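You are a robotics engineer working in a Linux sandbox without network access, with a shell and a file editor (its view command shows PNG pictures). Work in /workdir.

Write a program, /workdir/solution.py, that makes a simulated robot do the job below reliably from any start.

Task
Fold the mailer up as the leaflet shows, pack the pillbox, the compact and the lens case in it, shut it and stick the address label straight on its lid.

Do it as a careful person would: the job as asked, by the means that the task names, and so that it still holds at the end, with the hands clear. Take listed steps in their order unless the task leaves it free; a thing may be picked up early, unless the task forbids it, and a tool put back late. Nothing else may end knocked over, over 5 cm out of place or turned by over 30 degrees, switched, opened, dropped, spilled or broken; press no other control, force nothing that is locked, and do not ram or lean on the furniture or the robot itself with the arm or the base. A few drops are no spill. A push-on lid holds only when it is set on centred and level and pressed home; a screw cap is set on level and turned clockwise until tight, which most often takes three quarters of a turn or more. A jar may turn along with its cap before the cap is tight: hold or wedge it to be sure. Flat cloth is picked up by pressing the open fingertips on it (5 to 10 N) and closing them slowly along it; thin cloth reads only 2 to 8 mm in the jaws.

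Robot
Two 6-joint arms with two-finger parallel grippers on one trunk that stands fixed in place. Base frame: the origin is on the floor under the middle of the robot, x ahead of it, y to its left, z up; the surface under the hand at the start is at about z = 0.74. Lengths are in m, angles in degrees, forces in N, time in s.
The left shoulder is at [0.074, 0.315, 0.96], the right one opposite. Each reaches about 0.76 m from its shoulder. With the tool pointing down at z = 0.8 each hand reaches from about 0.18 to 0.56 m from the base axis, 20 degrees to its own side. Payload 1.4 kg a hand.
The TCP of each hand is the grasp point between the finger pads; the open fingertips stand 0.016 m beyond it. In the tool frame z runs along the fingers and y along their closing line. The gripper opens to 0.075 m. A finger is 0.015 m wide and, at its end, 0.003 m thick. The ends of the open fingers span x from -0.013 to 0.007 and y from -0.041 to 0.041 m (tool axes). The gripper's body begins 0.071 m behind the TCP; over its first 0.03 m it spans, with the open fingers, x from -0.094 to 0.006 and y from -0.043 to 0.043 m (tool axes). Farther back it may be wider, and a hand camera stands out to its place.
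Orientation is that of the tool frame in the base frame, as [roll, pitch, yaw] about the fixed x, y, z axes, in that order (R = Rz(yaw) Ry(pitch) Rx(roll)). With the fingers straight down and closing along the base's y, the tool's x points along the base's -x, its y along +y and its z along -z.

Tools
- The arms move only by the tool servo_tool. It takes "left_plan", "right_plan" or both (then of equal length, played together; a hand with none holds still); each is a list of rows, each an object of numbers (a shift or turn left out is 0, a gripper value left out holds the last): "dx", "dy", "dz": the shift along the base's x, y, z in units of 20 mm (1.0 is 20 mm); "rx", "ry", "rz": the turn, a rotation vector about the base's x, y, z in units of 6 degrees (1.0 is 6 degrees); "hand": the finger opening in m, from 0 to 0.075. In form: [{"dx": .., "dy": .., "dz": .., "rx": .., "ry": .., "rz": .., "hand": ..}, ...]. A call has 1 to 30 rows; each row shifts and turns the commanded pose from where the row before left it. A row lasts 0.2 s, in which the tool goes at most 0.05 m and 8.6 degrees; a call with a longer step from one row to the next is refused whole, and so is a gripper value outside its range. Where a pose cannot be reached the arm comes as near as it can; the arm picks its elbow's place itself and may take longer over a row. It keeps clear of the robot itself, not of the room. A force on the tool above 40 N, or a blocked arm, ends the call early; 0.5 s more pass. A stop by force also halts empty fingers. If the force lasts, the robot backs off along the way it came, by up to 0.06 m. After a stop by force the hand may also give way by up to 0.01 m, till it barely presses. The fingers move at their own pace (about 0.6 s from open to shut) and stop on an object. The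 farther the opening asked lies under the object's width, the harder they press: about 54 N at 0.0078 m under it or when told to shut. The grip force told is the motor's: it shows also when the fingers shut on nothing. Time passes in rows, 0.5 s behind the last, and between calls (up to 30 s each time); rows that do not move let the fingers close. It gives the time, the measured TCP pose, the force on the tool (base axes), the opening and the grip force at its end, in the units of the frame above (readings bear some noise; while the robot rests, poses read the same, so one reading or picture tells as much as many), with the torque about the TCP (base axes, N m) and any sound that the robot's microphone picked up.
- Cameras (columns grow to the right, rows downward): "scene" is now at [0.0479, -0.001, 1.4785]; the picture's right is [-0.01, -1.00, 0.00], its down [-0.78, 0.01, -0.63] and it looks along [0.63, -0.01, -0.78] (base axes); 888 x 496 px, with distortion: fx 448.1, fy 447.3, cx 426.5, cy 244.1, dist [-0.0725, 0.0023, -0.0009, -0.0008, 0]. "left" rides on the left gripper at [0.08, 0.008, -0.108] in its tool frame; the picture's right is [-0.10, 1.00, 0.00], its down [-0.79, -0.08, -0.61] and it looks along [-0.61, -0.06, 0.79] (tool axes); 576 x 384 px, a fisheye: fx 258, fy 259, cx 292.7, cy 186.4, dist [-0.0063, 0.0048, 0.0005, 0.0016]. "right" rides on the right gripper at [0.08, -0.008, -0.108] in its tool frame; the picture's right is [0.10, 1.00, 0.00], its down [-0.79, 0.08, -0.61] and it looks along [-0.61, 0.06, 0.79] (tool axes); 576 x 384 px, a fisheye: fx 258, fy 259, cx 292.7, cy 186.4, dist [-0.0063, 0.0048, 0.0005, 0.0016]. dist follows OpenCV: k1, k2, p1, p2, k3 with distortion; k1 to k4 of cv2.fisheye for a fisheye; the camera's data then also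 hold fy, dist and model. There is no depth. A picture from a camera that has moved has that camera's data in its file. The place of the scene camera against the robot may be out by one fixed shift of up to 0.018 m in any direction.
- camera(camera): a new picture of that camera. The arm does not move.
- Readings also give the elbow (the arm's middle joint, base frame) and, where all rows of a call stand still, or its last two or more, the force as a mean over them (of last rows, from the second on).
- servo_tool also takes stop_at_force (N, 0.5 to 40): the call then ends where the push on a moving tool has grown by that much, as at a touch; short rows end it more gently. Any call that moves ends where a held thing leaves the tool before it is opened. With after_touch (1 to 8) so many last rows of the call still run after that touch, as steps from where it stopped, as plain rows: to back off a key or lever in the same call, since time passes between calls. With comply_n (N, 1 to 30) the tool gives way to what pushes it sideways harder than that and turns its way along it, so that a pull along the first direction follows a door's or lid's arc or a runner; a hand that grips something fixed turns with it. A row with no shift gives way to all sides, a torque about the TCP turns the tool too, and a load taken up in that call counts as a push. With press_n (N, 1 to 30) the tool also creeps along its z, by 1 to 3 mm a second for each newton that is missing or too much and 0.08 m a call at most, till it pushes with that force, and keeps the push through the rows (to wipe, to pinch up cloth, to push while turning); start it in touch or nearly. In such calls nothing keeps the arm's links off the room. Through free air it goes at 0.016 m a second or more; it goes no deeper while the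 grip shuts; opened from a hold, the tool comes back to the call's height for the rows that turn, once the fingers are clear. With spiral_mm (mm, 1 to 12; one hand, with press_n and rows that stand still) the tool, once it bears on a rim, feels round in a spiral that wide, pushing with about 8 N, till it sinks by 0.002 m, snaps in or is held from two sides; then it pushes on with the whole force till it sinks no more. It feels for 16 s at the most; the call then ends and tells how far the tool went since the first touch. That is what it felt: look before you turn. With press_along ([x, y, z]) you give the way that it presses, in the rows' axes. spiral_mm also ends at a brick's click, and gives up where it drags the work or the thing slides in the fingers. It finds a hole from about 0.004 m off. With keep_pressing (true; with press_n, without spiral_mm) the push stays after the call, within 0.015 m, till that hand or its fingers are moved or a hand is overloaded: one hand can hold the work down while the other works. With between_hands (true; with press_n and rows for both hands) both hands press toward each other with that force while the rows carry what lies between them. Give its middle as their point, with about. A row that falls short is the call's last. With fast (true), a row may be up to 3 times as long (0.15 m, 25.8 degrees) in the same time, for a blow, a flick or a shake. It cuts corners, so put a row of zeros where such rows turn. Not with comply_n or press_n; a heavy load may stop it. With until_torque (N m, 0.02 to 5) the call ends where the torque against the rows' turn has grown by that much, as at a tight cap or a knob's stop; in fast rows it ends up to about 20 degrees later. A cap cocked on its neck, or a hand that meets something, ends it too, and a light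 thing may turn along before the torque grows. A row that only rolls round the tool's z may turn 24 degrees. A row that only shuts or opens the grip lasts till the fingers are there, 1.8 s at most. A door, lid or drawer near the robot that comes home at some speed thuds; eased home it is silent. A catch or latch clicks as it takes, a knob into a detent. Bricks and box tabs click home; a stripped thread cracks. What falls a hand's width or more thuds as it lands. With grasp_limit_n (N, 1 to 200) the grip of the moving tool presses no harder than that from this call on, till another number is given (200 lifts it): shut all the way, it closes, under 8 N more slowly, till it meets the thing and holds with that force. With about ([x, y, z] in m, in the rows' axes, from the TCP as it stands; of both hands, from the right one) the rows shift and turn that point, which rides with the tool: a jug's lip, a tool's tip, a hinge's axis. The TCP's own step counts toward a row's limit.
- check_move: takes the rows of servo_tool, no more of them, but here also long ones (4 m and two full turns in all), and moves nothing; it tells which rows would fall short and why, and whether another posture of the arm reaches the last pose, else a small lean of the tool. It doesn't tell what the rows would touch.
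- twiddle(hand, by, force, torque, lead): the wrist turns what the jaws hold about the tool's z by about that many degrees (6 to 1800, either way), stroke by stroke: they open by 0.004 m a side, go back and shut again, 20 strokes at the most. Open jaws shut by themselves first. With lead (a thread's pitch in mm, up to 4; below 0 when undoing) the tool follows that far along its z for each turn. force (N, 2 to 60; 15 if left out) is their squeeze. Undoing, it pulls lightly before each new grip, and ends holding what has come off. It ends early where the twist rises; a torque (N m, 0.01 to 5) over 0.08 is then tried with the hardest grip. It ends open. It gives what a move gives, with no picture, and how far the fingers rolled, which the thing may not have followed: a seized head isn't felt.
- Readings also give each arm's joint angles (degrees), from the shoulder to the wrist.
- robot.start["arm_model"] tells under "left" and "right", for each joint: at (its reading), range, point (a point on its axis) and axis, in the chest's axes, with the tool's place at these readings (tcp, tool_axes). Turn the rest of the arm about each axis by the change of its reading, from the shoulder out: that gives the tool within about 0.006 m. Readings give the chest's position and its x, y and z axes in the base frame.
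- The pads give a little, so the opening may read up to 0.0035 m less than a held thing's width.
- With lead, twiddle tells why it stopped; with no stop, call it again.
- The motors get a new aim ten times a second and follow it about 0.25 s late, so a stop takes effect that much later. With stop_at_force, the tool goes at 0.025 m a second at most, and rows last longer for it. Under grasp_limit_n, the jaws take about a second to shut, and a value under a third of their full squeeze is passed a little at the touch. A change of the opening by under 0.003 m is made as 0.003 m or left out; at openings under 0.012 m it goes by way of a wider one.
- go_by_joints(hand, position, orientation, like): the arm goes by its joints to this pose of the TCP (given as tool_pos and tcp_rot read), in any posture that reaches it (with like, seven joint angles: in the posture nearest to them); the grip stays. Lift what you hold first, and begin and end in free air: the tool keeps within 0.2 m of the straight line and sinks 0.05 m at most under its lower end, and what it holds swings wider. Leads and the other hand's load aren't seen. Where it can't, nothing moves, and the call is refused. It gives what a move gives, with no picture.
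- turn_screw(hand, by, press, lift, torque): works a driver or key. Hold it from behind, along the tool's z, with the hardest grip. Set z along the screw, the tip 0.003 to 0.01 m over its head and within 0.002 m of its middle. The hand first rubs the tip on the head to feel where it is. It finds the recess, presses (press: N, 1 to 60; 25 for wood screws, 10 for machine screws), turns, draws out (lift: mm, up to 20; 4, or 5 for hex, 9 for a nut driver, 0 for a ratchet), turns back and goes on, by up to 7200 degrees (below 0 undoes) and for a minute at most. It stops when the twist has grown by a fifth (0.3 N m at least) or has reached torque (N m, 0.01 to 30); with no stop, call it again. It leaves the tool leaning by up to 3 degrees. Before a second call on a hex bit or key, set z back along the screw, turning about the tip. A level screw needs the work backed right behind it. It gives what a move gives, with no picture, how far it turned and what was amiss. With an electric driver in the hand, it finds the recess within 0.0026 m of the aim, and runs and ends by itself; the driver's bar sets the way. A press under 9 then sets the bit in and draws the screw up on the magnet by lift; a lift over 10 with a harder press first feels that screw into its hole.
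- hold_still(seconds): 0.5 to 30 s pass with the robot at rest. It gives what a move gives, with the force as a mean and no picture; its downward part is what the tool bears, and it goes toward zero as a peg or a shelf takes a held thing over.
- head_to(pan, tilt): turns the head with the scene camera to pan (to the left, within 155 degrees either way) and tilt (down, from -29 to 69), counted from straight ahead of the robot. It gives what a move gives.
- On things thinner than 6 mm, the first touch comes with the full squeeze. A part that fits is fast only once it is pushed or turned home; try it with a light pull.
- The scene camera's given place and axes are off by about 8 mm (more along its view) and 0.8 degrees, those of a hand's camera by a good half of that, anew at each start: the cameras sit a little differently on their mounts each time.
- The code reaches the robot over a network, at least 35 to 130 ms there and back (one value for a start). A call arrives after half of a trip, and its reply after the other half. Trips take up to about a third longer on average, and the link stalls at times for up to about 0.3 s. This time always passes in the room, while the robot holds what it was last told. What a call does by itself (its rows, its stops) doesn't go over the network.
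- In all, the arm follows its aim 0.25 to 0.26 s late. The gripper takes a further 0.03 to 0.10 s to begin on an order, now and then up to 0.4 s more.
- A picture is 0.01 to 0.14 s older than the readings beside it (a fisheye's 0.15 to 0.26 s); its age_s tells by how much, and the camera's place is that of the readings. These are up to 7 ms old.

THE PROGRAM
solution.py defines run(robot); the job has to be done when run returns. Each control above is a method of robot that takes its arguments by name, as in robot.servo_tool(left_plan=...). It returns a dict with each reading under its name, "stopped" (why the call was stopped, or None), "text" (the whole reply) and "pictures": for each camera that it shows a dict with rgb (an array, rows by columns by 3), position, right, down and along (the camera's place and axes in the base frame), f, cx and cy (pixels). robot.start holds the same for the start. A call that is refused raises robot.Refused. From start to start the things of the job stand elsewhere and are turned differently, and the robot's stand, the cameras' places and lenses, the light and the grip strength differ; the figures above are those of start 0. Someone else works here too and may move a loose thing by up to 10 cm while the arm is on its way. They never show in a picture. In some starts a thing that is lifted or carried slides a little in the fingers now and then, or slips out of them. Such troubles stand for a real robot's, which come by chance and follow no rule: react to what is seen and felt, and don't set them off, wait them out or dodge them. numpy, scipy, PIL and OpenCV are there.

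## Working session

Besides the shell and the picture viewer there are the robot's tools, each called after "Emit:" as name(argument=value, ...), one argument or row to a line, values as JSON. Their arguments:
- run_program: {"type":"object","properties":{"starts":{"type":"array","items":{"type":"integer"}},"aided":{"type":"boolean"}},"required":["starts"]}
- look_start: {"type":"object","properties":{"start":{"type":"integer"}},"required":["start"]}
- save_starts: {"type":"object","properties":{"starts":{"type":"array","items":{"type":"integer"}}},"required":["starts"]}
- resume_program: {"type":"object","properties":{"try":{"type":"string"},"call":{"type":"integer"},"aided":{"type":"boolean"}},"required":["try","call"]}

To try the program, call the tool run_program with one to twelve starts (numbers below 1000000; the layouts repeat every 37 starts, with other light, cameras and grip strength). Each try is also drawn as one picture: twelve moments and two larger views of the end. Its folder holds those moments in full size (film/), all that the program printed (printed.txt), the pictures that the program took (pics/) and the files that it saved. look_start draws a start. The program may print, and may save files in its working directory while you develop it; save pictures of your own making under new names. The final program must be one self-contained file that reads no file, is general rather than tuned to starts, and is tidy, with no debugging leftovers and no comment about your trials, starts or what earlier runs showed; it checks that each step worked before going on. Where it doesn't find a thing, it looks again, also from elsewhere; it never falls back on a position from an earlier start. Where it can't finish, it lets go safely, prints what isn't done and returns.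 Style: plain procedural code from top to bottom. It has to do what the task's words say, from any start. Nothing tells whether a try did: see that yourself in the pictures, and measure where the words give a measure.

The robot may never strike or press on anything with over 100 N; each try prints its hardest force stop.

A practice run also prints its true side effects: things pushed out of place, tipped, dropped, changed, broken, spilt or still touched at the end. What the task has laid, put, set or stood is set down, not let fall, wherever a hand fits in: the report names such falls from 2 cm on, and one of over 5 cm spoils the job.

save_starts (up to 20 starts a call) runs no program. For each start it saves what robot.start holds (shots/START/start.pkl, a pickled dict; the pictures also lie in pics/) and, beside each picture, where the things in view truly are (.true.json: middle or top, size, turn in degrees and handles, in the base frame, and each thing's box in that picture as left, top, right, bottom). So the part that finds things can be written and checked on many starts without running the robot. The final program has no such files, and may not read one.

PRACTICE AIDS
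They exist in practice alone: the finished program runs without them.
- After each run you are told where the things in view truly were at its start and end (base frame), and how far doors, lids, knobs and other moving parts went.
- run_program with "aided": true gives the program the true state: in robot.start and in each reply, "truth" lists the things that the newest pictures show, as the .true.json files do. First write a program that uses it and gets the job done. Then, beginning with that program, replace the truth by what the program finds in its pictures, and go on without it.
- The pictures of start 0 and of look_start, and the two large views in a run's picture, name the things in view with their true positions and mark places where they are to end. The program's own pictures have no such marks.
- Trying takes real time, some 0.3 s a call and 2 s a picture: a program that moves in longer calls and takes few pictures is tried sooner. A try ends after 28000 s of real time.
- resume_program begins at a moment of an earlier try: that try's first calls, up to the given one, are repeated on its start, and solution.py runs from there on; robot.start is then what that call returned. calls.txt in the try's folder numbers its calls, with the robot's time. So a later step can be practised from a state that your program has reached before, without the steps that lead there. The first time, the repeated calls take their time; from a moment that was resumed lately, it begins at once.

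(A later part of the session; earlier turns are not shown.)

```bash
cd /workdir; ls dev; cat dev/b.sh; cat dev/motion.py; cat dev/lib.py
```

```text
act.py
b.sh
cam.py
dbg.py
exp1.py
exp10.py
exp11.py
exp12.py
exp13.py
exp14.py
exp15.py
exp16.py
exp17.py
exp18.py
exp19.py
exp2.py
exp20.py
exp3.py
exp4.py
exp5.py
exp6.py
exp7.py
exp8.py
exp9.py
fake.py
flat.py
geo.py
kin.py
l.sh
last.sh
lay.pkl
lib.py
model.py
mont.py
motion.py
motion0.py
paths.py
show.py
t1.py
t10.py
t11.py
t12.py
t13.py
t14.py
t15.py
t16.py
t17.py
t18.py
t19.py
t2.py
t3.py
t4.py
t5.py
t6.py
t7.py
t8.py
t9.py
tips.py
cd /workdir; cat dev/kin.py dev/cam.py dev/model.py dev/tips.py dev/motion.py dev/flat.py dev/dbg.py "$@" > solution.py; python3 -m py_compile solution.py


# The joints are springs behind dry friction: how stiff they are, and how far they trail their aim
# when they go down and when they go up.
STIFF = np.array([80.0, 80.0, 80.0, 10.0, 10.0, 10.0])
TRAIL = np.radians([[-0.38, -2.1, -1.1, -1.35, -0.95, -0.72], [0.38, 1.5, 0.75, 1.1, 0.9, 0.72]])
PLAY = np.radians([0.25, 0.05, 0.0, 0.1, 0.2, 0.08])
MOST_BIAS = np.radians([1.2, 1.5, 1.2, 5, 5, 3])
TIP = 0.016
NO_PUSH = np.zeros(6)

S = {}


class Failed(Exception):
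    """A step could not be done."""


def begin(robot):
    S.clear()
    S.update(robot=robot, reply=robot.start)
    for hand in SIDE:
        pose = read_pose(robot.start, hand)
        S[hand] = dict(aim=pose, want=ik(hand, pose)[0], way=np.zeros(6), push=NO_PUSH, trail=TRAIL.copy(),
                       grip=robot.start[hand + '_gripper_width'], offset=np.zeros(6), play=PLAY.copy(), bias=np.zeros(6),
                       eye=inv(pose) @ cam_pose(robot.start['pictures'][hand]))


def jacobian(hand, q):
    L = links(hand, q)
    axes = [T[:3, a] for T, a in zip(L, (2, 1, 1, 1, 0, 2))]
    return np.array([np.r_[np.cross(a, L[-1][:3, 3] - T[:3, 3]), a] for a, T in zip(axes, L)]).T


def motor_angles(hand):
    return ik(hand, read_pose(S['reply'], hand))[0]


def joints(hand):
    """The true joint angles, as far as they are known."""
    H = S[hand]
    return motor_angles(hand) + H['offset'] - H['play'] * H['way']


def to_tip(T):
    return T @ frame(None, (0, 0, TIP))


def tip_ik(hand, T):
    return ik(hand, T @ frame(None, (0, 0, -TIP)))


def where(hand):
    """Pose of the point between the fingertips."""
    return to_tip(fk(hand, joints(hand)))


def wanted(hand):
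    return to_tip(fk(hand, S[hand]['want']))


def wrench(push):
    """A force, or a force and a torque, as six numbers."""
    return np.r_[push, 0, 0, 0][:6]


def send(rows, **options):
    """rows: hand -> list of (joint angles, opening, push). The aim leads by the friction and the push."""
    aims = {}
    for hand, path in rows.items():
        H = S[hand]
        aims[hand] = [(H['aim'], H['grip'])]
        for q, grip, push in path:
            H['way'] = np.clip(H['way'] + (q - H['want']) / np.radians(0.06), -1, 1)
            lead = H['trail'].mean(0) + H['way'] * (np.diff(H['trail'], axis=0)[0] / 2 + H['play'])
            lead = lead + jacobian(hand, q).T @ push / STIFF + H['bias'] - H['offset']
            H['aim'] = fk(hand, np.clip(q + lead, Q_LOW + 0.005, Q_HIGH - 0.005))
            H['want'], H['grip'], H['push'] = q, grip, push
            aims[hand].append((H['aim'], grip))
    plans = {hand + '_plan': [] for hand in rows}
    for k in range(len(path)):
        steps = {hand: row_between(a[k][0], a[k + 1][0]) for hand, a in aims.items()}
        size = np.array([list(row.values()) for row in steps.values()])
        parts = int(max(np.linalg.norm(size[:, :3], axis=1).max() / 2.4, np.linalg.norm(size[:, 3:], axis=1).max() / 1.38)) + 1
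        for hand, row in steps.items():
            plans[hand + '_plan'] += [dict({n: v / parts for n, v in row.items()}, hand=float(aims[hand][k + 1][1]))] * parts
    for k in range(0, len(plans[hand + '_plan']), 30):
        S['reply'] = S['robot'].servo_tool(**{n: p[k:k + 30] for n, p in plans.items()}, **options)
        said(S['reply'])
        if S['reply']['stopped']:
            note('STOPPED', S['reply']['stopped'])
            for hand in rows:
                S[hand].update(aim=read_pose(S['reply'], hand), way=np.zeros(6), push=NO_PUSH, bias=np.zeros(6))
                S[hand]['want'] = joints(hand)
            return False
    return True


def move(speed=0.12, rest=1, options=None, **paths):
    """Lead the fingertips through their paths together. A path is a pose or a list of poses, each alone or
    as (pose, opening, push), where None keeps what was; paths of several poses keep step with each other."""
    count = max(len(p) if isinstance(p, list) else 1 for p in paths.values())
    keys = {}
    for hand, path in paths.items():
        H = S[hand]
        keys[hand] = [(wanted(hand), H['grip'], H['push'])]
        for key in path if isinstance(path, list) else [path]:
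            key = (key + (None,) * 2)[:3] if isinstance(key, tuple) else (key, None, None)
            keys[hand].append(tuple(old if new is None else new for old, new in zip(keys[hand][-1], key)))
        keys[hand] += [keys[hand][-1]] * (count + 1 - len(keys[hand]))
    rows = {hand: [] for hand in paths}
    for k in range(count):
        n = 1
        for key in keys.values():
            A, B = key[k][0], key[k + 1][0]
            way = max(np.linalg.norm(B[:3, 3] - A[:3, 3]), 0.2 * np.linalg.norm(rotvec(B[:3, :3] @ A[:3, :3].T)))
            n = max(n, math.ceil(way / (0.2 * speed) - 0.01))
        for hand, key in keys.items():
            (A, g0, f0), (B, g1, f1) = key[k], key[k + 1]
            for i in range(1, n + 1):
                q, margin = tip_ik(hand, blend(A, B, i / n))
                if margin < 0:
                    raise Failed('a place is out of the %s hand\'s reach' % hand + str(np.degrees(q)) + str(B[:3, 3] * 1000))
                rows[hand].append((q, g0 + (g1 - g0) * i / n, wrench(f0) + (wrench(f1) - wrench(f0)) * i / n))
    for path in rows.values():
        path += [path[-1]] * rest
    return send(rows, **(options or {}))


def settle(*hands, within=0.001, tries=4):
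    """In free air: learn the friction from what is missing, and close the gap."""
    for _ in range(tries):
        rows = {}
        for hand in hands:
            H = S[hand]
            gap = H['want'] - joints(hand)
            miss = jacobian(hand, H['want']) @ gap
            if np.linalg.norm(miss[:3]) < within and np.linalg.norm(miss[3:]) < 10 * within:
                continue
            for j in np.nonzero(np.abs(gap) > np.radians(0.05))[0]:
                if abs(H['way'][j]) > 0.9:
                    k = int(H['way'][j] > 0)
                    H['trail'][k, j] = np.clip(H['trail'][k, j] + 0.75 * gap[j], TRAIL[k, j] - 0.03, TRAIL[k, j] + 0.03)
                if gap[j] * H['way'][j] > 0 or abs(gap[j]) > np.radians(0.15):
                    H['way'][j] = np.sign(gap[j])
            rows[hand] = [(H['want'], H['grip'], H['push'])] * 2
        if not rows:
            return
        send(rows)


def make_up(hand, gain=0.7):
    """Under load: add what the joints fell short by to their lead. Gives how far the fingertips are off."""
    H = S[hand]
    gap = H['want'] - joints(hand)
    H['bias'] = np.clip(H['bias'] + gain * gap, -MOST_BIAS, MOST_BIAS)
    return np.linalg.norm(where(hand)[:3, 3] - wanted(hand)[:3, 3])


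def carry(hand, keys, speed=0.06, within=0.0015, tries=3, tag=''):
    """Lead a loaded hand through its keys, a call each, and close the gap at the last."""
    H = S[hand]
    for key in keys:
        move(speed, **{hand: key})
        tell6(tag, hand)
        miss = make_up(hand)
    for _ in range(tries):
        if miss < within:
            break
        send({hand: [(H['want'], H['grip'], H['push'])] * 2})
        tell6(tag + ' again', hand)
        miss = make_up(hand)


def unload(hand):
    S[hand].update(bias=np.zeros(6), push=NO_PUSH)
def run(robot):
    if robot.start['t']<1: begin(robot)
    else:
        S.update(robot=robot,reply=robot.start)
        import glob
        for f in sorted(glob.glob('/workdir/runs/*/state_*.pkl')):
            if FROM in f: S.update(pickle.load(open(f,'rb')))
    for h in SIDE: S[h]['push']=wrench(S[h]['push']);S[h].setdefault('bias',np.zeros(6))
    try: work()
    except Failed as e: note('FAILED',e)
    finally: dump()
def lean(p,heading,tilt=0,toward=None,point=(0,0,0)):
    """heading: where the camera side points (deg); tilt: how far the wrist leans toward `toward` (deg)."""
    a=math.radians(heading); t=math.radians(heading if toward is None else toward)
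    R=rotmat(np.array([-math.sin(t),math.cos(t),0])*math.radians(tilt))@tool((0,0,0),(0,0,-1),(math.cos(a),math.sin(a),0))[:3,:3]
    return frame(R,np.asarray(p,float)-R@point)
def park(*hands):
    move(**{h:lean((0.27,0.4*SIDE[h],0.93),180) for h in hands})
def survey(B):
    views=[];tips={}
    for h,s in SIDE.items():
        move(**{h:B@lean((-0.04,0.08*s,0.15),180-30*s)})
        for p,head,tilt,tow in [((-0.0,0.03,0.08),150,10,150),((-0.03,0.02,0.07),80,25,140),((0.02,0.0,0.07),130,35,130),((-0.06,-0.03,0.07),220,15,150),((0.03,0.07,0.07),180,25,90),((-0.07,0.03,0.08),130,10,240)]:
            move(**{h:B@lean((p[0],p[1]*s,p[2]),head*s,tilt,tow*s)},rest=2)
            settle(h,within=0.002,tries=1)
            pic=snap(h,'cal')
            X,n,part,info=fit_blank(pic,inv(fk(h,joints(h))@S[h]['eye'])@B)
            t=find_tips(pic)
            note(h,n,part,t is not None)
            if t is not None: tips.setdefault(h,[]).append(t)
            if n>120 and part>0.7: views.append(dict(hand=h,q=motor_angles(h),way=S[h]['way'].copy(),X=X))
        tips[h]=(pic,np.median(tips[h],0))
        move(**{h:B@lean((-0.04,0.08*s,0.15),180-30*s)})
        park(h)
    return calibrate(views,tips,B)
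def swing(hand,push,rows=5):
    """With the arm at rest where it is, lean the wrist on with this force."""
    H=S[hand]; q=joints(hand); tau=jacobian(hand,q)[:3].T@push
    way=np.where((np.arange(6)>2)&(np.abs(tau)>0.1),np.sign(tau),0)
    H['want']=q; H['way']=way
    send({hand:[(q,H['grip'],np.asarray(push)*k/rows) for k in list(range(rows+1))+[rows]]})
def pose(p,heading,pitch=0,roll=0,point=(0,0,0)):
    """heading: where the camera side points; pitch: wrist leans to the camera side; roll: wrist leans to the tool's +y."""
    R=rz(math.radians(heading))@rx(math.pi+math.radians(roll))@ry(-math.radians(pitch))
    return frame(R,np.asarray(p,float)-R@point)
def ang(name):
    return ([t['now'] for t in LOG[-1]['truth'] if t['name']=='mailer '+name]+[np.nan])[0]
def tellp(tag,h,pt):
    B=inv(S['box']);a=apply(B@where(h),pt)
    note(tag,h,'pt',a*1000,'off',(a-apply(B@wanted(h),pt))*1000,'F',S['reply'][h+'_ft_force'],'g',S['reply'][h+'_gripper_width'],S['reply'][h+'_grip_force'])
def refit(hand,tag=''):
    pic=snap(hand,tag)
    m=[t for t in LOG[-1]['truth'] if t['name']=='mailer'][0]
    G=frame(rz(np.radians(m['yaw']+90)),[m['centre'][0]-0.0075,m['centre'][1]+0.004,0.7415])
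    C=fk(hand,joints(hand))@S[hand]['eye']
    X,n,part,info=fit_blank(pic,inv(C)@G)
    T=C@X;note('fit',n,round(part,2),T[:3,3]*1000,np.degrees(rotvec(T[:3,:3])))
    S['box']=frame(rz(rotvec(T[:3,:3])[2]),[T[0,3],T[1,3],0.7415])
    return S['box']

def about(p,R): return frame(R,np.asarray(p,float)-R@p)
def squeeze(h,F,rows=2,g=0.0):
    H=S[h]
    send({h:[(H['want'],g,H['push'])]*rows},grasp_limit_n=F)
SHORT={'front wall':'front','back wall':'back','lid':'lid','tuck flap':'tuck'}
for _s in SIDE:
    for a,b in (('front ear','front ear'),('back ear','back ear'),('lid wing','wing'),('outer wall','outer'),('wall top','top'),('inner wall','inner')): SHORT[_s+' '+a]=_s+' '+b
def look(tag='',cam='scene'):
    snap(cam,tag)
    A=S.setdefault('angles',{})
    for t in LOG[-1]['truth']:
        if t['name']=='mailer':
            if t['tilt']<7: S['box']=frame(rz(np.radians(t['yaw']+90)),[t['centre'][0]-0.0075,t['centre'][1]+0.004,0.7415])
        elif t['name'][7:] in SHORT and 'now' in t: A[SHORT[t['name'][7:]]]=t['now']
    return S['box'],A
def tell6(tag,h):
    B=inv(S['box']);D=where(h)@inv(wanted(h))
    note(tag,h,'at',(B@where(h))[:3,3]*1000,'off',B[:3,:3]@(where(h)[:3,3]-wanted(h)[:3,3])*1000,'rot',B[:3,:3]@np.degrees(rotvec(D[:3,:3])),'bias',np.degrees(S[h]['bias']),'g',S['reply'][h+'_gripper_width'])
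```

```bash
cd /workdir; cat dev/act.py; cat dev/paths.py; cat dev/model.py; cat dev/dbg.py
```

```text
def floor_at(th): return about((0.0565,0,0),ry(np.radians(th)))
def wall(a): return panel_frames({'front':a})['front']
def up(T,z): return frame(None,(0,0,z))@T
def wait(t): S['reply']=S['robot'].hold_still(seconds=t)
def hold(h,T,force=18,high=0.08):
    move(**{h:[(up(T,high),0.0),up(T,0.01)]});settle(h)
    move(**{h:[T,(None,None,(0,0,-force))]},speed=0.03)
def let_go(h,high=0.09):
    unload(h);move(**{h:[up(wanted(h),0.01),up(wanted(h),high)]})
def pry(h,E,heading,pitch,L=0.063):
    s=1 if heading==270 else -1;w=0.075;d=E[:3,0]
    def f(z,roll,x,w=w): return E@pose((x,0,z),heading,pitch,s*roll,(0.005,-s*w/2,0))
    x=-L-0.003+w
    move(**{h:[(f(0.1,2,x),w),f(0.012,2,x)]});settle(h)
    move(**{h:f(0.002,2,x)},speed=0.015)
    move(**{h:[(None,None,d*1.5+(0,0,-10)),(None,None,d*3+(0,0,-22))]},rest=2)
    for stage in range(2):
        squeeze(h,13,1,0.045)
        g=S['reply'][h+'_gripper_width'];x=(inv(E)@where(h)@(0.005,-s*g/2,0,1))[0];note('squeezed',g,'inner at %.1f'%(x*1000))
        move(**{h:[(f(0.002,roll,x,g),None,d*1+(0,0,-22)) for roll in (-5,-15,-28,-36,-43)]},speed=0.06,rest=2)
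        g=S['reply'][h+'_gripper_width'];note('rolled',g,(inv(E)@where(h)@(0.005,-s*g/2,0,1))[:3]*1000);look('rolled',h)
        move(**{h:[(f(0.002,-43,x),w,d*1.5+(0,0,-12))]},options=dict(grasp_limit_n=200))
        move(**{h:[f(0.002,roll,x+0.002) for roll in (-28,-15)]+[(f(0.002,0,x+0.002),None,d*2+(0,0,-22 if stage==0 else -3))]},speed=0.12);look('back',h)
    a=26;D=L*math.sin(math.radians(a))-0.002;keys=[]
    for t in np.radians(np.linspace(a,90,7)):
        g=D/math.tan(t)+0.003/math.sin(t)
        keys.append((E@pose((-L*math.cos(t)-0.0015,0,L*math.sin(t)-D),heading,pitch,0,(0.005,s*g/2,0)),g if t<1.55 else 0.0,(0,0,-2.5,*(0.2*E[:3,1]))))
    move(**{h:keys},speed=0.05,rest=2);tell6('shut',h);look('shut',h)
def key(B,th,al,f=0,m=0,c=0):
    T=B@floor_at(th)@wall(al)@S['G']
    F=B[:3,:3]@ry(np.radians(th))@(c,0,f)
    M=B[:3,1]*m+np.cross(apply(B@floor_at(th),(-0.0565,-0.02,0))-apply(T,(0,0,-TIP)),F)
    return (T,None,np.r_[F,M])
def ear_keys(B,h,which,al):
    s=SIDE[h];n='%s %s ear'%(h,which);x=1 if which=='back' else -1
    def at(e,u,heading,pitch,roll,f=0,r=0.034):
        F=panel_frames({which:al,n:e})[n]
        return (B@pose(apply(F,(x*(0.0565+u),s*(0.085+r),-0.006)),-s*heading,pitch,s*roll,(0.002,0,0)),0.0,B[:3,:3]@F[:3,2]*f)
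    if which=='front':
        start=(B@pose((-0.118,s*0.116,0.014),-s*115,0,s*16),0.0,NO_PUSH)
        return [up(start[0],0.09),start],[at(0,.014,115,0,26,0.5),at(45,.013,140,0,25,1),at(90,.014,170,8,26,1.4),at(120,.015,185,6,24,1.6),at(136,.015,185,4,22,1.6)],[at(110,.018,180,8,20),at(62,.03,175,12,20)]
    P=lambda p:B@pose((p[0],s*p[1],p[2]),180,0,s*45)
    return [P((0.11,0.185,0.13)),P((0.11,0.145,0.06)),P((0.09,0.128,0.012))],[at(0,.016,180,0,45,0.5,.041),at(25,.014,180,5,42,1,.04),at(55,.012,180,18,35,1.1,.038),at(90,.012,180,30,22,1.2),at(120,.012,180,38,20,1.3),at(136,.012,180,40,20,1.3)],[at(110,.012,180,38,20),at(66,.025,180,30,25)]
def side_keys(B,h):
    s=SIDE[h]
    def at(outer,top,inner,roll,g,f,r=0.037,gap=0.003,t=0.0):
        n=h+' inner';F=panel_frames({h+' outer':outer,h+' top':top,n:inner})[n]
        p=apply(F,(-0.002,s*(0.158+r),-gap))
        return (B@pose(p,180,15+15*min(1,outer/75),s*roll,(0.005,-s*g/2,0)),g,B[:3,:3]@F[:3,:3]@(0,s*t,f))
    out=B@pose((-0.005,s*0.218,0.026),180,15,s*20,(0.005,0,0))
    return [up(out,0.09),out],[at(0,3,74,22,0,2,0.032,0.007),at(15,8,72,22,0.012,2.5,0.033,0.006,0.4),at(35,10,72,20,0.035,2.5,0.035,0.005,0.4),at(55,10,72,16,0.055,2.5,t=0.5),at(75,10,72,12,0.058,2.7,t=0.7),at(90,10,75,8,0.054,3,t=1)],\
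        [at(90,10,90,6,0.045,3,0.038,0.002,1),at(90,10,108,2,0.038,3,0.039,0.002,0.5),at(90,12,128,0,0.030,3,0.041,0.002),at(90,15,142,0,0.021,3,0.042,0.0015),at(90,45,128,0,0.014,2,0.044,0.0015)]
def prop_keys(B,h,al):
    s=SIDE[h]
    def at(a,pitch,f=0,Y=0.105,back=0.004):
        F=panel_frames({'back':a})['back']
        return (B@pose(apply(F,(0.0565+0.105,s*Y,-back)),180,pitch,s*48,(0.007,0,0)),0.0,B[:3,:3]@F[:3,2]*f)
    return [at(al,12,0,0.17,0.035),at(al,12,0,0.105,0.035)],[at(al+5,8,0.3,back=0.012),at(96,0,0.8)]


# The mailer's own axes: origin in the middle of its floor, x toward the lid, y to the left, z up.
CARD = 0.003


def mirrored(half):
    return half + [(x, -y) for x, y in half[::-1] if y]


def make_panels():
    """Name -> (parent, point on the crease, direction from the crease into the panel, outline)."""
    notch = [(-0.1195 + 0.011 * math.sin(a), 0.011 * math.cos(a)) for a in np.radians([0, 30, 60, 90])]
    notch[-1] = (notch[-1][0], 0)
    corner = [(0.268 + 0.02 * math.sin(a), 0.054 + 0.02 * math.cos(a)) for a in np.radians([0, 30, 60, 90])]
    P = {'floor': (None, (0, 0), (1, 0), mirrored([(-0.0565, 0.088), (0.0565, 0.088)])),
         'front': ('floor', (-0.0565, 0), (-1, 0), mirrored([(-0.0565, 0.085), (-0.1195, 0.085)] + notch)),
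         'back': ('floor', (0.0565, 0), (1, 0), mirrored([(0.0565, 0.085), (0.1195, 0.085)])),
         'lid': ('back', (0.1195, 0), (1, 0), mirrored([(0.1195, 0.077), (0.229, 0.077)])),
         'tuck': ('lid', (0.229, 0), (1, 0), mirrored([(0.229, 0.074)] + corner))}
    ear = [(0.060, 0.085), (0.060, 0.136), (0.063, 0.140), (0.1035, 0.140), (0.116, 0.113), (0.1175, 0.085)]
    wing = [(0.122, 0.077), (0.128, 0.097), (0.143, 0.1145), (0.171, 0.133), (0.205, 0.133), (0.223, 0.077)]
    for name, s in SIDE.items():
        def put(part, parent, y, outline):
            P[name + ' ' + part] = (parent, (0, s * y), (0, s), [(a, s * b) for a, b in outline])
        put('front ear', 'front', 0.085, [(-x, y) for x, y in ear])
        put('back ear', 'back', 0.085, ear)
        put('wing', 'lid', 0.077, wing)
        put('outer', 'floor', 0.088, [(-0.058, 0.088), (-0.058, 0.1513), (0.058, 0.1513), (0.058, 0.088)])
        put('top', name + ' outer', 0.1513, [(-0.054, 0.1513), (-0.054, 0.158), (0.054, 0.158), (0.054, 0.1513)])
        put('inner', name + ' top', 0.158, [(-0.054, 0.158), (-0.052, 0.2215), (0.052, 0.2215), (0.054, 0.158)])
    return P


PANELS = make_panels()


def panel_frames(angles):
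    """For each panel, the map from the flat blank to the folded one; angles in degrees."""
    F = {}
    for name, (parent, point, out, _) in PANELS.items():
        if parent is None:
            F[name] = np.eye(4)
            continue
        R = rotmat(np.array([out[1], -out[0], 0.0]) * math.radians(angles.get(name, 0.0)))
        p = np.array([point[0], point[1], 0.0])
        F[name] = F[parent] @ frame(R, p - R @ p)
    return F


def inside(outline, xy):
    """Which of the points lie in the polygon."""
    a = np.asarray(outline)
    b = np.roll(a, -1, 0)
    x, y = xy[..., 0, None], xy[..., 1, None]
    cross = (a[:, 1] > y) != (b[:, 1] > y)
    at = a[:, 0] + (y - a[:, 1]) * (b[:, 0] - a[:, 0]) / (b[:, 1] - a[:, 1] + 1e-12)
    return (cross & (x < at)).sum(-1) % 2 == 1


def make_rim(step=0.004):
    """Points along the blank's cut edges: panel, place and outward normal."""
    names, pts, normals = [], [], []
    for name, (_, _, _, outline) in PANELS.items():
        a = np.array(outline)
        for p, q in zip(a, np.roll(a, -1, 0)):
            n = max(1, int(round(np.linalg.norm(q - p) / step)))
            out = unit([q[1] - p[1], p[0] - q[0]])
            if inside(a, (p + q) / 2 + out * 0.0005):
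                out = -out
            for t in (np.arange(n) + 0.5) / n:
                x = p + t * (q - p)
                if not any(inside(v[3], x + out * 0.0005) for v in PANELS.values()):
                    names.append(name), pts.append([*x, 0]), normals.append([*out, 0])
    return np.array(names), np.array(pts), np.array(normals)


RIM_PANEL, RIM, RIM_OUT = make_rim()


import pickle, time, os
LOG = []
SEEN = {}
np.set_printoptions(precision=1, suppress=True, linewidth=200)
def note(*a):
    with open('log.txt', 'a') as f:
        print('%.0f' % S['reply'].get('t', 0), *a, file=f)
def state():
    return {k: (dict(v) if k in SIDE else v) for k, v in S.items() if k not in ('robot', 'reply')}
def snap(c, tag=''):
    p = S['robot'].camera(camera=c)
    LOG.append(dict(cam=c, tag=tag, pic=p['pictures'][c], r={k: v for k, v in S['reply'].items() if k not in ('pictures', 'text')},
                    S=pickle.loads(pickle.dumps(state())), truth=p.get('truth')))
    if p.get('truth'):
        note('  pic', len(LOG) - 1, c, tag, '|', ' '.join('%s=%.0f' % (''.join(w[0] for w in t['name'].split()[1:]), t['now']) for t in p['truth'] if 'now' in t and abs(t['now'] - SEEN.get(t['name'], 0)) > 1.5 and not SEEN.update({t['name']: t['now']})),
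             *[w for w in [(t['centre'], t['yaw'] + 90, t['tilt']) for t in p['truth'] if t['name'] == 'mailer'] if w != SEEN.get('box') and not SEEN.update(box=w)])
    return p['pictures'][c]
def dump():
    pickle.dump(LOG, open('log.pkl', 'wb'))
def tell(tag, *hands):
    for h in hands:
        B = inv(S['box'])
        note(tag, h, 'at', (B @ where(h))[:3, 3] * 1000, 'off', B[:3, :3] @ (where(h)[:3, 3] - wanted(h)[:3, 3]) * 1000, 'F', S['reply'][h + '_ft_force'], 'g', S['reply'][h + '_gripper_width'])
def mark(name):
    """Checkpoint for resume_program."""
    S['reply'] = S['robot'].hold_still(seconds=0.5)
    pickle.dump(state(), open('state_%s.pkl' % name, 'wb'))
    note('MARK', name, S['reply']['t'])
def said(r):
    for l in r['text'].split('\n'):
        if l.strip() and not l.startswith(('left_','right_','t:','chest','head')) and 'joints allow' not in l:
            note('SAID',l[:200])
            if 'out of reach' in l: raise Failed(l[:60])
```

```bash
cd /workdir; cat dev/exp18.py; echo ------; cat dev/exp19.py; echo ------; cat dev/exp20.py; echo ------; cat dev/geo.py; cat dev/t19.py; cat dev/l.sh dev/last.sh; ls runs | tail -12
```

```text
FROM='028_start0/state_held'
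def work():
    h='right';B=S['box']
    B2=frame(None,(0.365,0,0.7415))
    unload(h)
    move(right=[key(B,0,75),key(B2,0,75)],speed=0.08);settle(h);B,A=look('moved')
    hold('left',B@pose((0.092,0.05,0.002),80,42,0))
    move(right=[key(B,*k) for k in ((5,72,1,0),(20,58,2,-0.1),(40,42,2.7,-0.15),(60,28,3,-0.17),(74,20,3.2,-0.17))],speed=0.07,rest=4);tell6('lift',h)
    look('lift')
    unload(h);move(right=[key(B,55,35,1.5,-0.1),key(B,36,50,0,0,2)],speed=0.08)
    let_go('left',0.02);hold('left',B@pose((0.243,0.055,0.002),110,40,0),15,0.02);B1,A=look('hold2')
    for k in ((55,40,2,-0.08,4),(76,22,3.2,-0.15,5),(100,-6,4,-0.2,5),(120,-26,4.2,-0.22,4),(143,-46,4.5,-0.22,4)):
        carry(h,[key(B,*k)],tries=2*(k[0]>130),tag='lift %d'%k[0])
    look('top');wait(6);look('dwelt')
    unload(h)
    move(right=[key(B,120,-26,2,-0.15,3),key(B,100,-6,1,-0.1,2),key(B,80,18,0,-0.05,1)],speed=0.08);look('back at 80')
    let_go('left',0.02);move(left=[B@pose((0.2,0.25,0.04),110,40,0),B@pose((0.03,0.25,0.12),90,30,0)])
    B2=frame(None,(0.42,0,0.7415))
    move(right=[key(B,50,45),key(B,25,62),key(B,0,85)],speed=0.08);look('down')
    move(right=key(B2,0,85),speed=0.08);settle(h);B,A=look('moved')
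    hold('left',B@pose((0.025,0.05,0.002),90,30,0));B,A=look('holder')
    def push(al,f):
        F=wall(al);return (B@pose(apply(F,(-0.0565-0.042,-0.04,-0.002)),270,38,0,(0.005,0.015,0)),0.03,B[:3,:3]@F[:3,2]*f)
    move(right=[push(90,3),push(110,4.5)],speed=0.05)
    carry(h,[push(130,5.5),push(146,6)],tag='push',tries=2);look('push');wait(5);look('dwelt')
    unload(h);move(right=[push(a,0) for a in (120,95,75)]);move(right=up(wanted(h),0.06));let_go('left');park('left');B,A=look('free')
    mark('walls')
    for h,s in (('right',-1),('left',1)):
        pry(h,B@frame(rz(-s*math.pi/2),(0,s*0.158,0)),180+90*s,25,0.0635)
        unload(h);move(**{h:[(None,0.04)]},rest=2);move(**{h:up(wanted(h),0.08)});park(h);B,A=look('pried')
    mark('pried')
------
FROM='032_start0/state_pried'
def work():
    B,A=look()
    for h,o in (('right','left'),('left','right')):
        hold(o,B@pose((0.005,0.035*SIDE[o],0.002),180,15,15*SIDE[o]),15,0.11);B,A=look('holder')
        for which in ('back','front'):
            a,b,c=ear_keys(B,h,which,A[which])
            move(**{h:[(k if isinstance(k,tuple) else (k,0.0)) for k in a]});settle(h);look('at '+which,h)
            move(**{h:b},speed=0.06,rest=3);tell6('ear',h);make_up(h);send({h:[(S[h]['want'],0.0,S[h]['push'])]*10});look('ear',h)
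            unload(h);move(**{h:c+[up(c[-1][0],0.1)]});look('ear free',h)
        let_go(o,0.11);move(**{o:B@pose((-0.05,0.2*SIDE[o],0.15),180,15,0),h:B@pose((-0.05,0.2*SIDE[h],0.15),180,15,0)});B,A=look('side done')
    mark('ears')
    h,o='right','left'
    hold(o,B@pose((0.005,0.04*SIDE[o],0.002),180,15,15*SIDE[o]),15,0.11);B,A=look('holder')
    a,b,c=side_keys(B,h)
    move(**{h:[(k,0.0) for k in a]});settle(h)
    for k in b+c:
        move(**{h:k},speed=0.06,rest=2);tell6('side',h);look('side',h)
    squeeze(h,200,3);tell6('pinched',h);look('pinched',h);look('pinched',o)
    mark('pinched')
    unload(h);move(**{h:[(None,0.04)]},rest=3);look('open',h);move(**{h:up(wanted(h),0.1)});let_go(o,0.11);park('left','right');look('end')
------
FROM='035_start0/state_ears'
def work():
    B,A=look()
    h,o='right','left'
    hold(o,B@pose((0.005,0.04*SIDE[o],0.002),180,15,15*SIDE[o]),15,0.11);B,A=look('holder')
    a,b,c=side_keys(B,h)
    move(**{h:[(k,0.0) for k in a]});settle(h)
    move(**{h:b},speed=0.05,rest=2);tell6('side',h);look('side',h)
    for k in c:
        move(**{h:k},speed=0.04,rest=2);tell6('side',h);look('side',h)
    unload(h)
    squeeze(h,200,3);tell6('pinched',h);look('pinched',h);look('pinched',o)
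    mark('pinched')
    move(**{h:[(None,None,(0,0,-10))]},rest=3);tell6('pushed',h);look('pushed',h)
    move(**{h:[(None,None,(0,0,-20))]},rest=3);tell6('pushed',h);look('pushed',h)
    unload(h);move(**{h:[(None,0.02)]},rest=3);look('open',h)
------
# dev only: shapes of the hands, clearances, drawing
import pickle,sys
for f in ['kin','cam','model','motion']: exec(open(f'/workdir/dev/{f}.py').read())
from scipy.spatial import ConvexHull,cKDTree
np.set_printoptions(precision=1,suppress=True,linewidth=200)
def pose(p,heading,pitch=0,roll=0,point=(0,0,0)):
    R=rz(math.radians(heading))@rx(math.pi+math.radians(roll))@ry(-math.radians(pitch))
    return frame(R,np.asarray(p,float)-R@point)
def boxv(lo,hi): return np.array([[x,y,z] for x in (lo[0],hi[0]) for y in (lo[1],hi[1]) for z in (lo[2],hi[2])],float)
def cyl(a,b,r,n=10):
    a,b=np.array(a,float),np.array(b,float);d=unit(b-a);u=unit(np.cross(d,(0.3,0.5,0.81)));v=np.cross(d,u)
    c=np.array([u*math.cos(t)+v*math.sin(t) for t in np.arange(n)*2*np.pi/n])*r
    return np.r_[a+c,b+c]
PROFILE=[(-0.003,0),(-0.013,-0.016),(-0.03,-0.036),(-0.052,-0.056),(-0.09,-0.076),(-0.094,-0.087)]
def hand_parts(g):
    P={}
    for s in (1,-1):
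        for k,(a,b) in enumerate(zip(PROFILE,PROFILE[1:])):
            P['f%s%d'%('+' if s>0 else '-',k)]=np.array([(x,s*(g/2+t),z) for xm,z in (a,b) for x in (xm,0.007) for t in (0,min(0.003-0.32*z,0.027))])
    P['rail']=boxv((-0.094,-0.048,-0.116),(0.006,0.048,-0.087))
    P['motor']=cyl((-0.044,0,-0.116),(-0.044,0,-0.16),0.03)
    P['cam']=boxv((0.066,-0.02,-0.142),(0.098,0.02,-0.112))
    P['bar']=cyl((-0.02,0,-0.135),(0.075,0,-0.135),0.008,6)
    return P
def arm_parts(h,T,g):
    q,m=tip_ik(h,T);L=links(h,q)
    P={k:apply(T,v) for k,v in hand_parts(g).items()}
    P['j5']=apply(L[4],cyl((-0.04,0,0),(0.033,0,0),0.031))
    P['m5']=apply(L[3],boxv((-0.092,-0.03,0.035),(-0.035,0.03,0.104)))
    P['l4']=apply(L[3],np.r_[boxv((-0.03,-0.03,-0.02),(0.02,0.03,0.025)),boxv((-0.07,-0.03,0.035),(-0.035,0.03,0.04))])
    P['j4']=apply(L[3],cyl((0,-0.04,0),(0,0.04,0),0.035))
    P['fore']=apply(L[2],cyl((-0.06,0,0.02),(-0.06,0,0.245),0.036))
    P['upper']=apply(L[1],cyl((0,0,0),(0,0,0.264),0.045))
    return P,q,m
def card_parts(B,angles):
    F=panel_frames(angles)
    return {n:apply(B@F[n],[(x,y,z) for x,y in v[3] for z in (-0.0015,0.0015)]) for n,v in PANELS.items()}
def gjk(A,Bv):
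    """distance between two convex hulls (0 if they overlap), Frank-Wolfe with exact line search"""
    v=A.mean(0)-Bv.mean(0);lo=0
    for _ in range(60):
        w=A[np.argmin(A@v)]-Bv[np.argmax(Bv@v)];n=np.linalg.norm(v)
        if n<1e-4: return 0.0
        lo=max(lo,w@v/n)
        if n-lo<4e-4: break
        d=w-v;v=v+d*min(1,-(v@d)/(d@d))
    return (lo+np.linalg.norm(v))/2 if lo>0 else 0.0
def nearest(P,Q,n=1,skip=()):
    out=[]
    sp={k:(v.mean(0),np.linalg.norm(v-v.mean(0),axis=1).max()) for k,v in P.items()}
    sq={k:(v.mean(0),np.linalg.norm(v-v.mean(0),axis=1).max()) for k,v in Q.items()}
    c=sorted((np.linalg.norm(sp[a][0]-sq[b][0])-sp[a][1]-sq[b][1],a,b) for a in P for b in Q if a not in skip and b not in skip)
    for lo,a,b in c:
        if len(out)>=n and lo>out[n-1][0]/1000: break
        out.append((round(float(gjk(P[a],Q[b]))*1000,1),a,b));out.sort()
    return out[:n]
def draw(groups,eye,at,size=(480,360),f=900,tag=''):
    """groups: list of (parts,colour). z-buffer by painter on small triangles."""
    z=unit(np.array(at,float)-eye);x=unit(np.cross(z,(0,0,1)) if abs(z[2])<0.999 else (0,-1,0));R=np.c_[x,np.cross(z,x),z]
    W,Hh=size;img=np.full((Hh,W,3),235,np.uint8);zb=np.full((Hh,W),9.0);yy,xx=np.mgrid[:Hh,:W]
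    for parts,col in groups:
        for v in parts.values():
            c=(v-eye)@R;uv=c[:,:2]/c[:,2:]*f+(W/2,Hh/2);hull=ConvexHull(c)
            for s,e in zip(hull.simplices,hull.equations):
                if e[3]<=0: continue
                t=uv[s];x0,y0=np.clip(np.floor(t.min(0)).astype(int),0,size);x1,y1=np.clip(np.ceil(t.max(0)).astype(int)+1,0,size)
                if x1<=x0 or y1<=y0: continue
                m=np.zeros((y1-y0,x1-x0),np.uint8);cv2.fillConvexPoly(m,np.round((t-(x0,y0))*16).astype(np.int32),1,shift=4)
                d=-e[3]/(e[0]*(xx[y0:y1,x0:x1]-W/2)/f+e[1]*(yy[y0:y1,x0:x1]-Hh/2)/f+e[2]-1e-12)
                k=(m>0)&(d<zb[y0:y1,x0:x1])&(d>c[:,2].min()-0.005)
                zb[y0:y1,x0:x1][k]=d[k];img[y0:y1,x0:x1][k]=np.array(col)*(0.45+0.55*abs(e[:3]@unit((0.3,0.6,0.75))))
    cv2.putText(img,tag,(3,14),0,0.5,(0,0,0),1)
    return img
exec(open('/workdir/dev/geo.py').read())
def up(T,z): return frame(None,(0,0,z))@T
exec(open('/workdir/dev/paths.py').read())
B=frame(None,(0.42,0,0.7415));h='right'
A={'front':81,'back':68,'left inner':43,'right inner':43,'left front ear':75,'left back ear':75}
Ph,_,mh=arm_parts('left',B@pose((0.005,0.04,0.002),180,15,15),0);print('holder',nearest(Ph,{k:v for k,v in card_parts(B,A).items() if k!='floor'},2))
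def check(keys,A,skip):
    keys=[k if isinstance(k,tuple) else (k,0.0) for k in keys]
    for a,b in zip(keys,keys[1:]):
        o=[]
        for t in (0.33,0.66,1):
            T=blend(a[0],b[0],t);P,q,m=arm_parts(h,T,a[1]+t*(b[1]-a[1]))
            o.append((nearest(P,card_parts(B,A),1,skip=skip)[0],np.degrees(m),nearest(P,Ph)[0][0],max([-v[v[:,2]<0.82][:,1].min() for v in P.values() if (v[:,2]<0.82).any()]+[0])))
        print('  ',(inv(B)@T)[:3,3]*1000,min(x[0] for x in o),'m%.0f other %.0f Ymax %.3f'%(min(x[1] for x in o),min(x[2] for x in o),max(x[3] for x in o)))
A['right front ear']=-40;A['front']=95;A['right back ear']=80
a,b,c=ear_keys(B,h,'front',95);check(a,A,('floor',))
PLATE={'plate':boxv((-0.2,-0.5,0.86),(0.165,0.5,0.965))}
for k in a+b[:1]: print('plate',nearest({n:v for n,v in arm_parts(h,k[0] if isinstance(k,tuple) else k,0)[0].items() if n!='upper'},PLATE))
A['right front ear']=80;A['back']=67
a,b=prop_keys(B,h,67);print('prop');check([B@pose((0.005,-0.04,0.12),180,15,-15),B@pose((0.02,-0.19,0.14),180,15,-35)]+a+b,A,())
A['back']=95
a,b,c=side_keys(B,h);print('side');check(b[-1:]+c,A,('right inner','right outer','right top','right front ear','right back ear','floor'))
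cd /workdir; R=$(ls -td runs/*/ | head -1); echo $R; cat $R/log.txt | tail -${1:-60} | cut -c1-${2:-170}
grep hold_still $R/calls.txt | tail -4 | tr "\n" ";"
# usage: last.sh firstpic lastpic cols scale  (montage of LOG pictures of the newest run)
cd /workdir; R=$(ls -td runs/*/ | head -1); python3 dev/show.py $R "$@"
025_start0
026_start0
027_start0
028_start0
029_start0
030_start0
031_start0
032_start0
033_start0
034_start0
035_start0
036_start0
```

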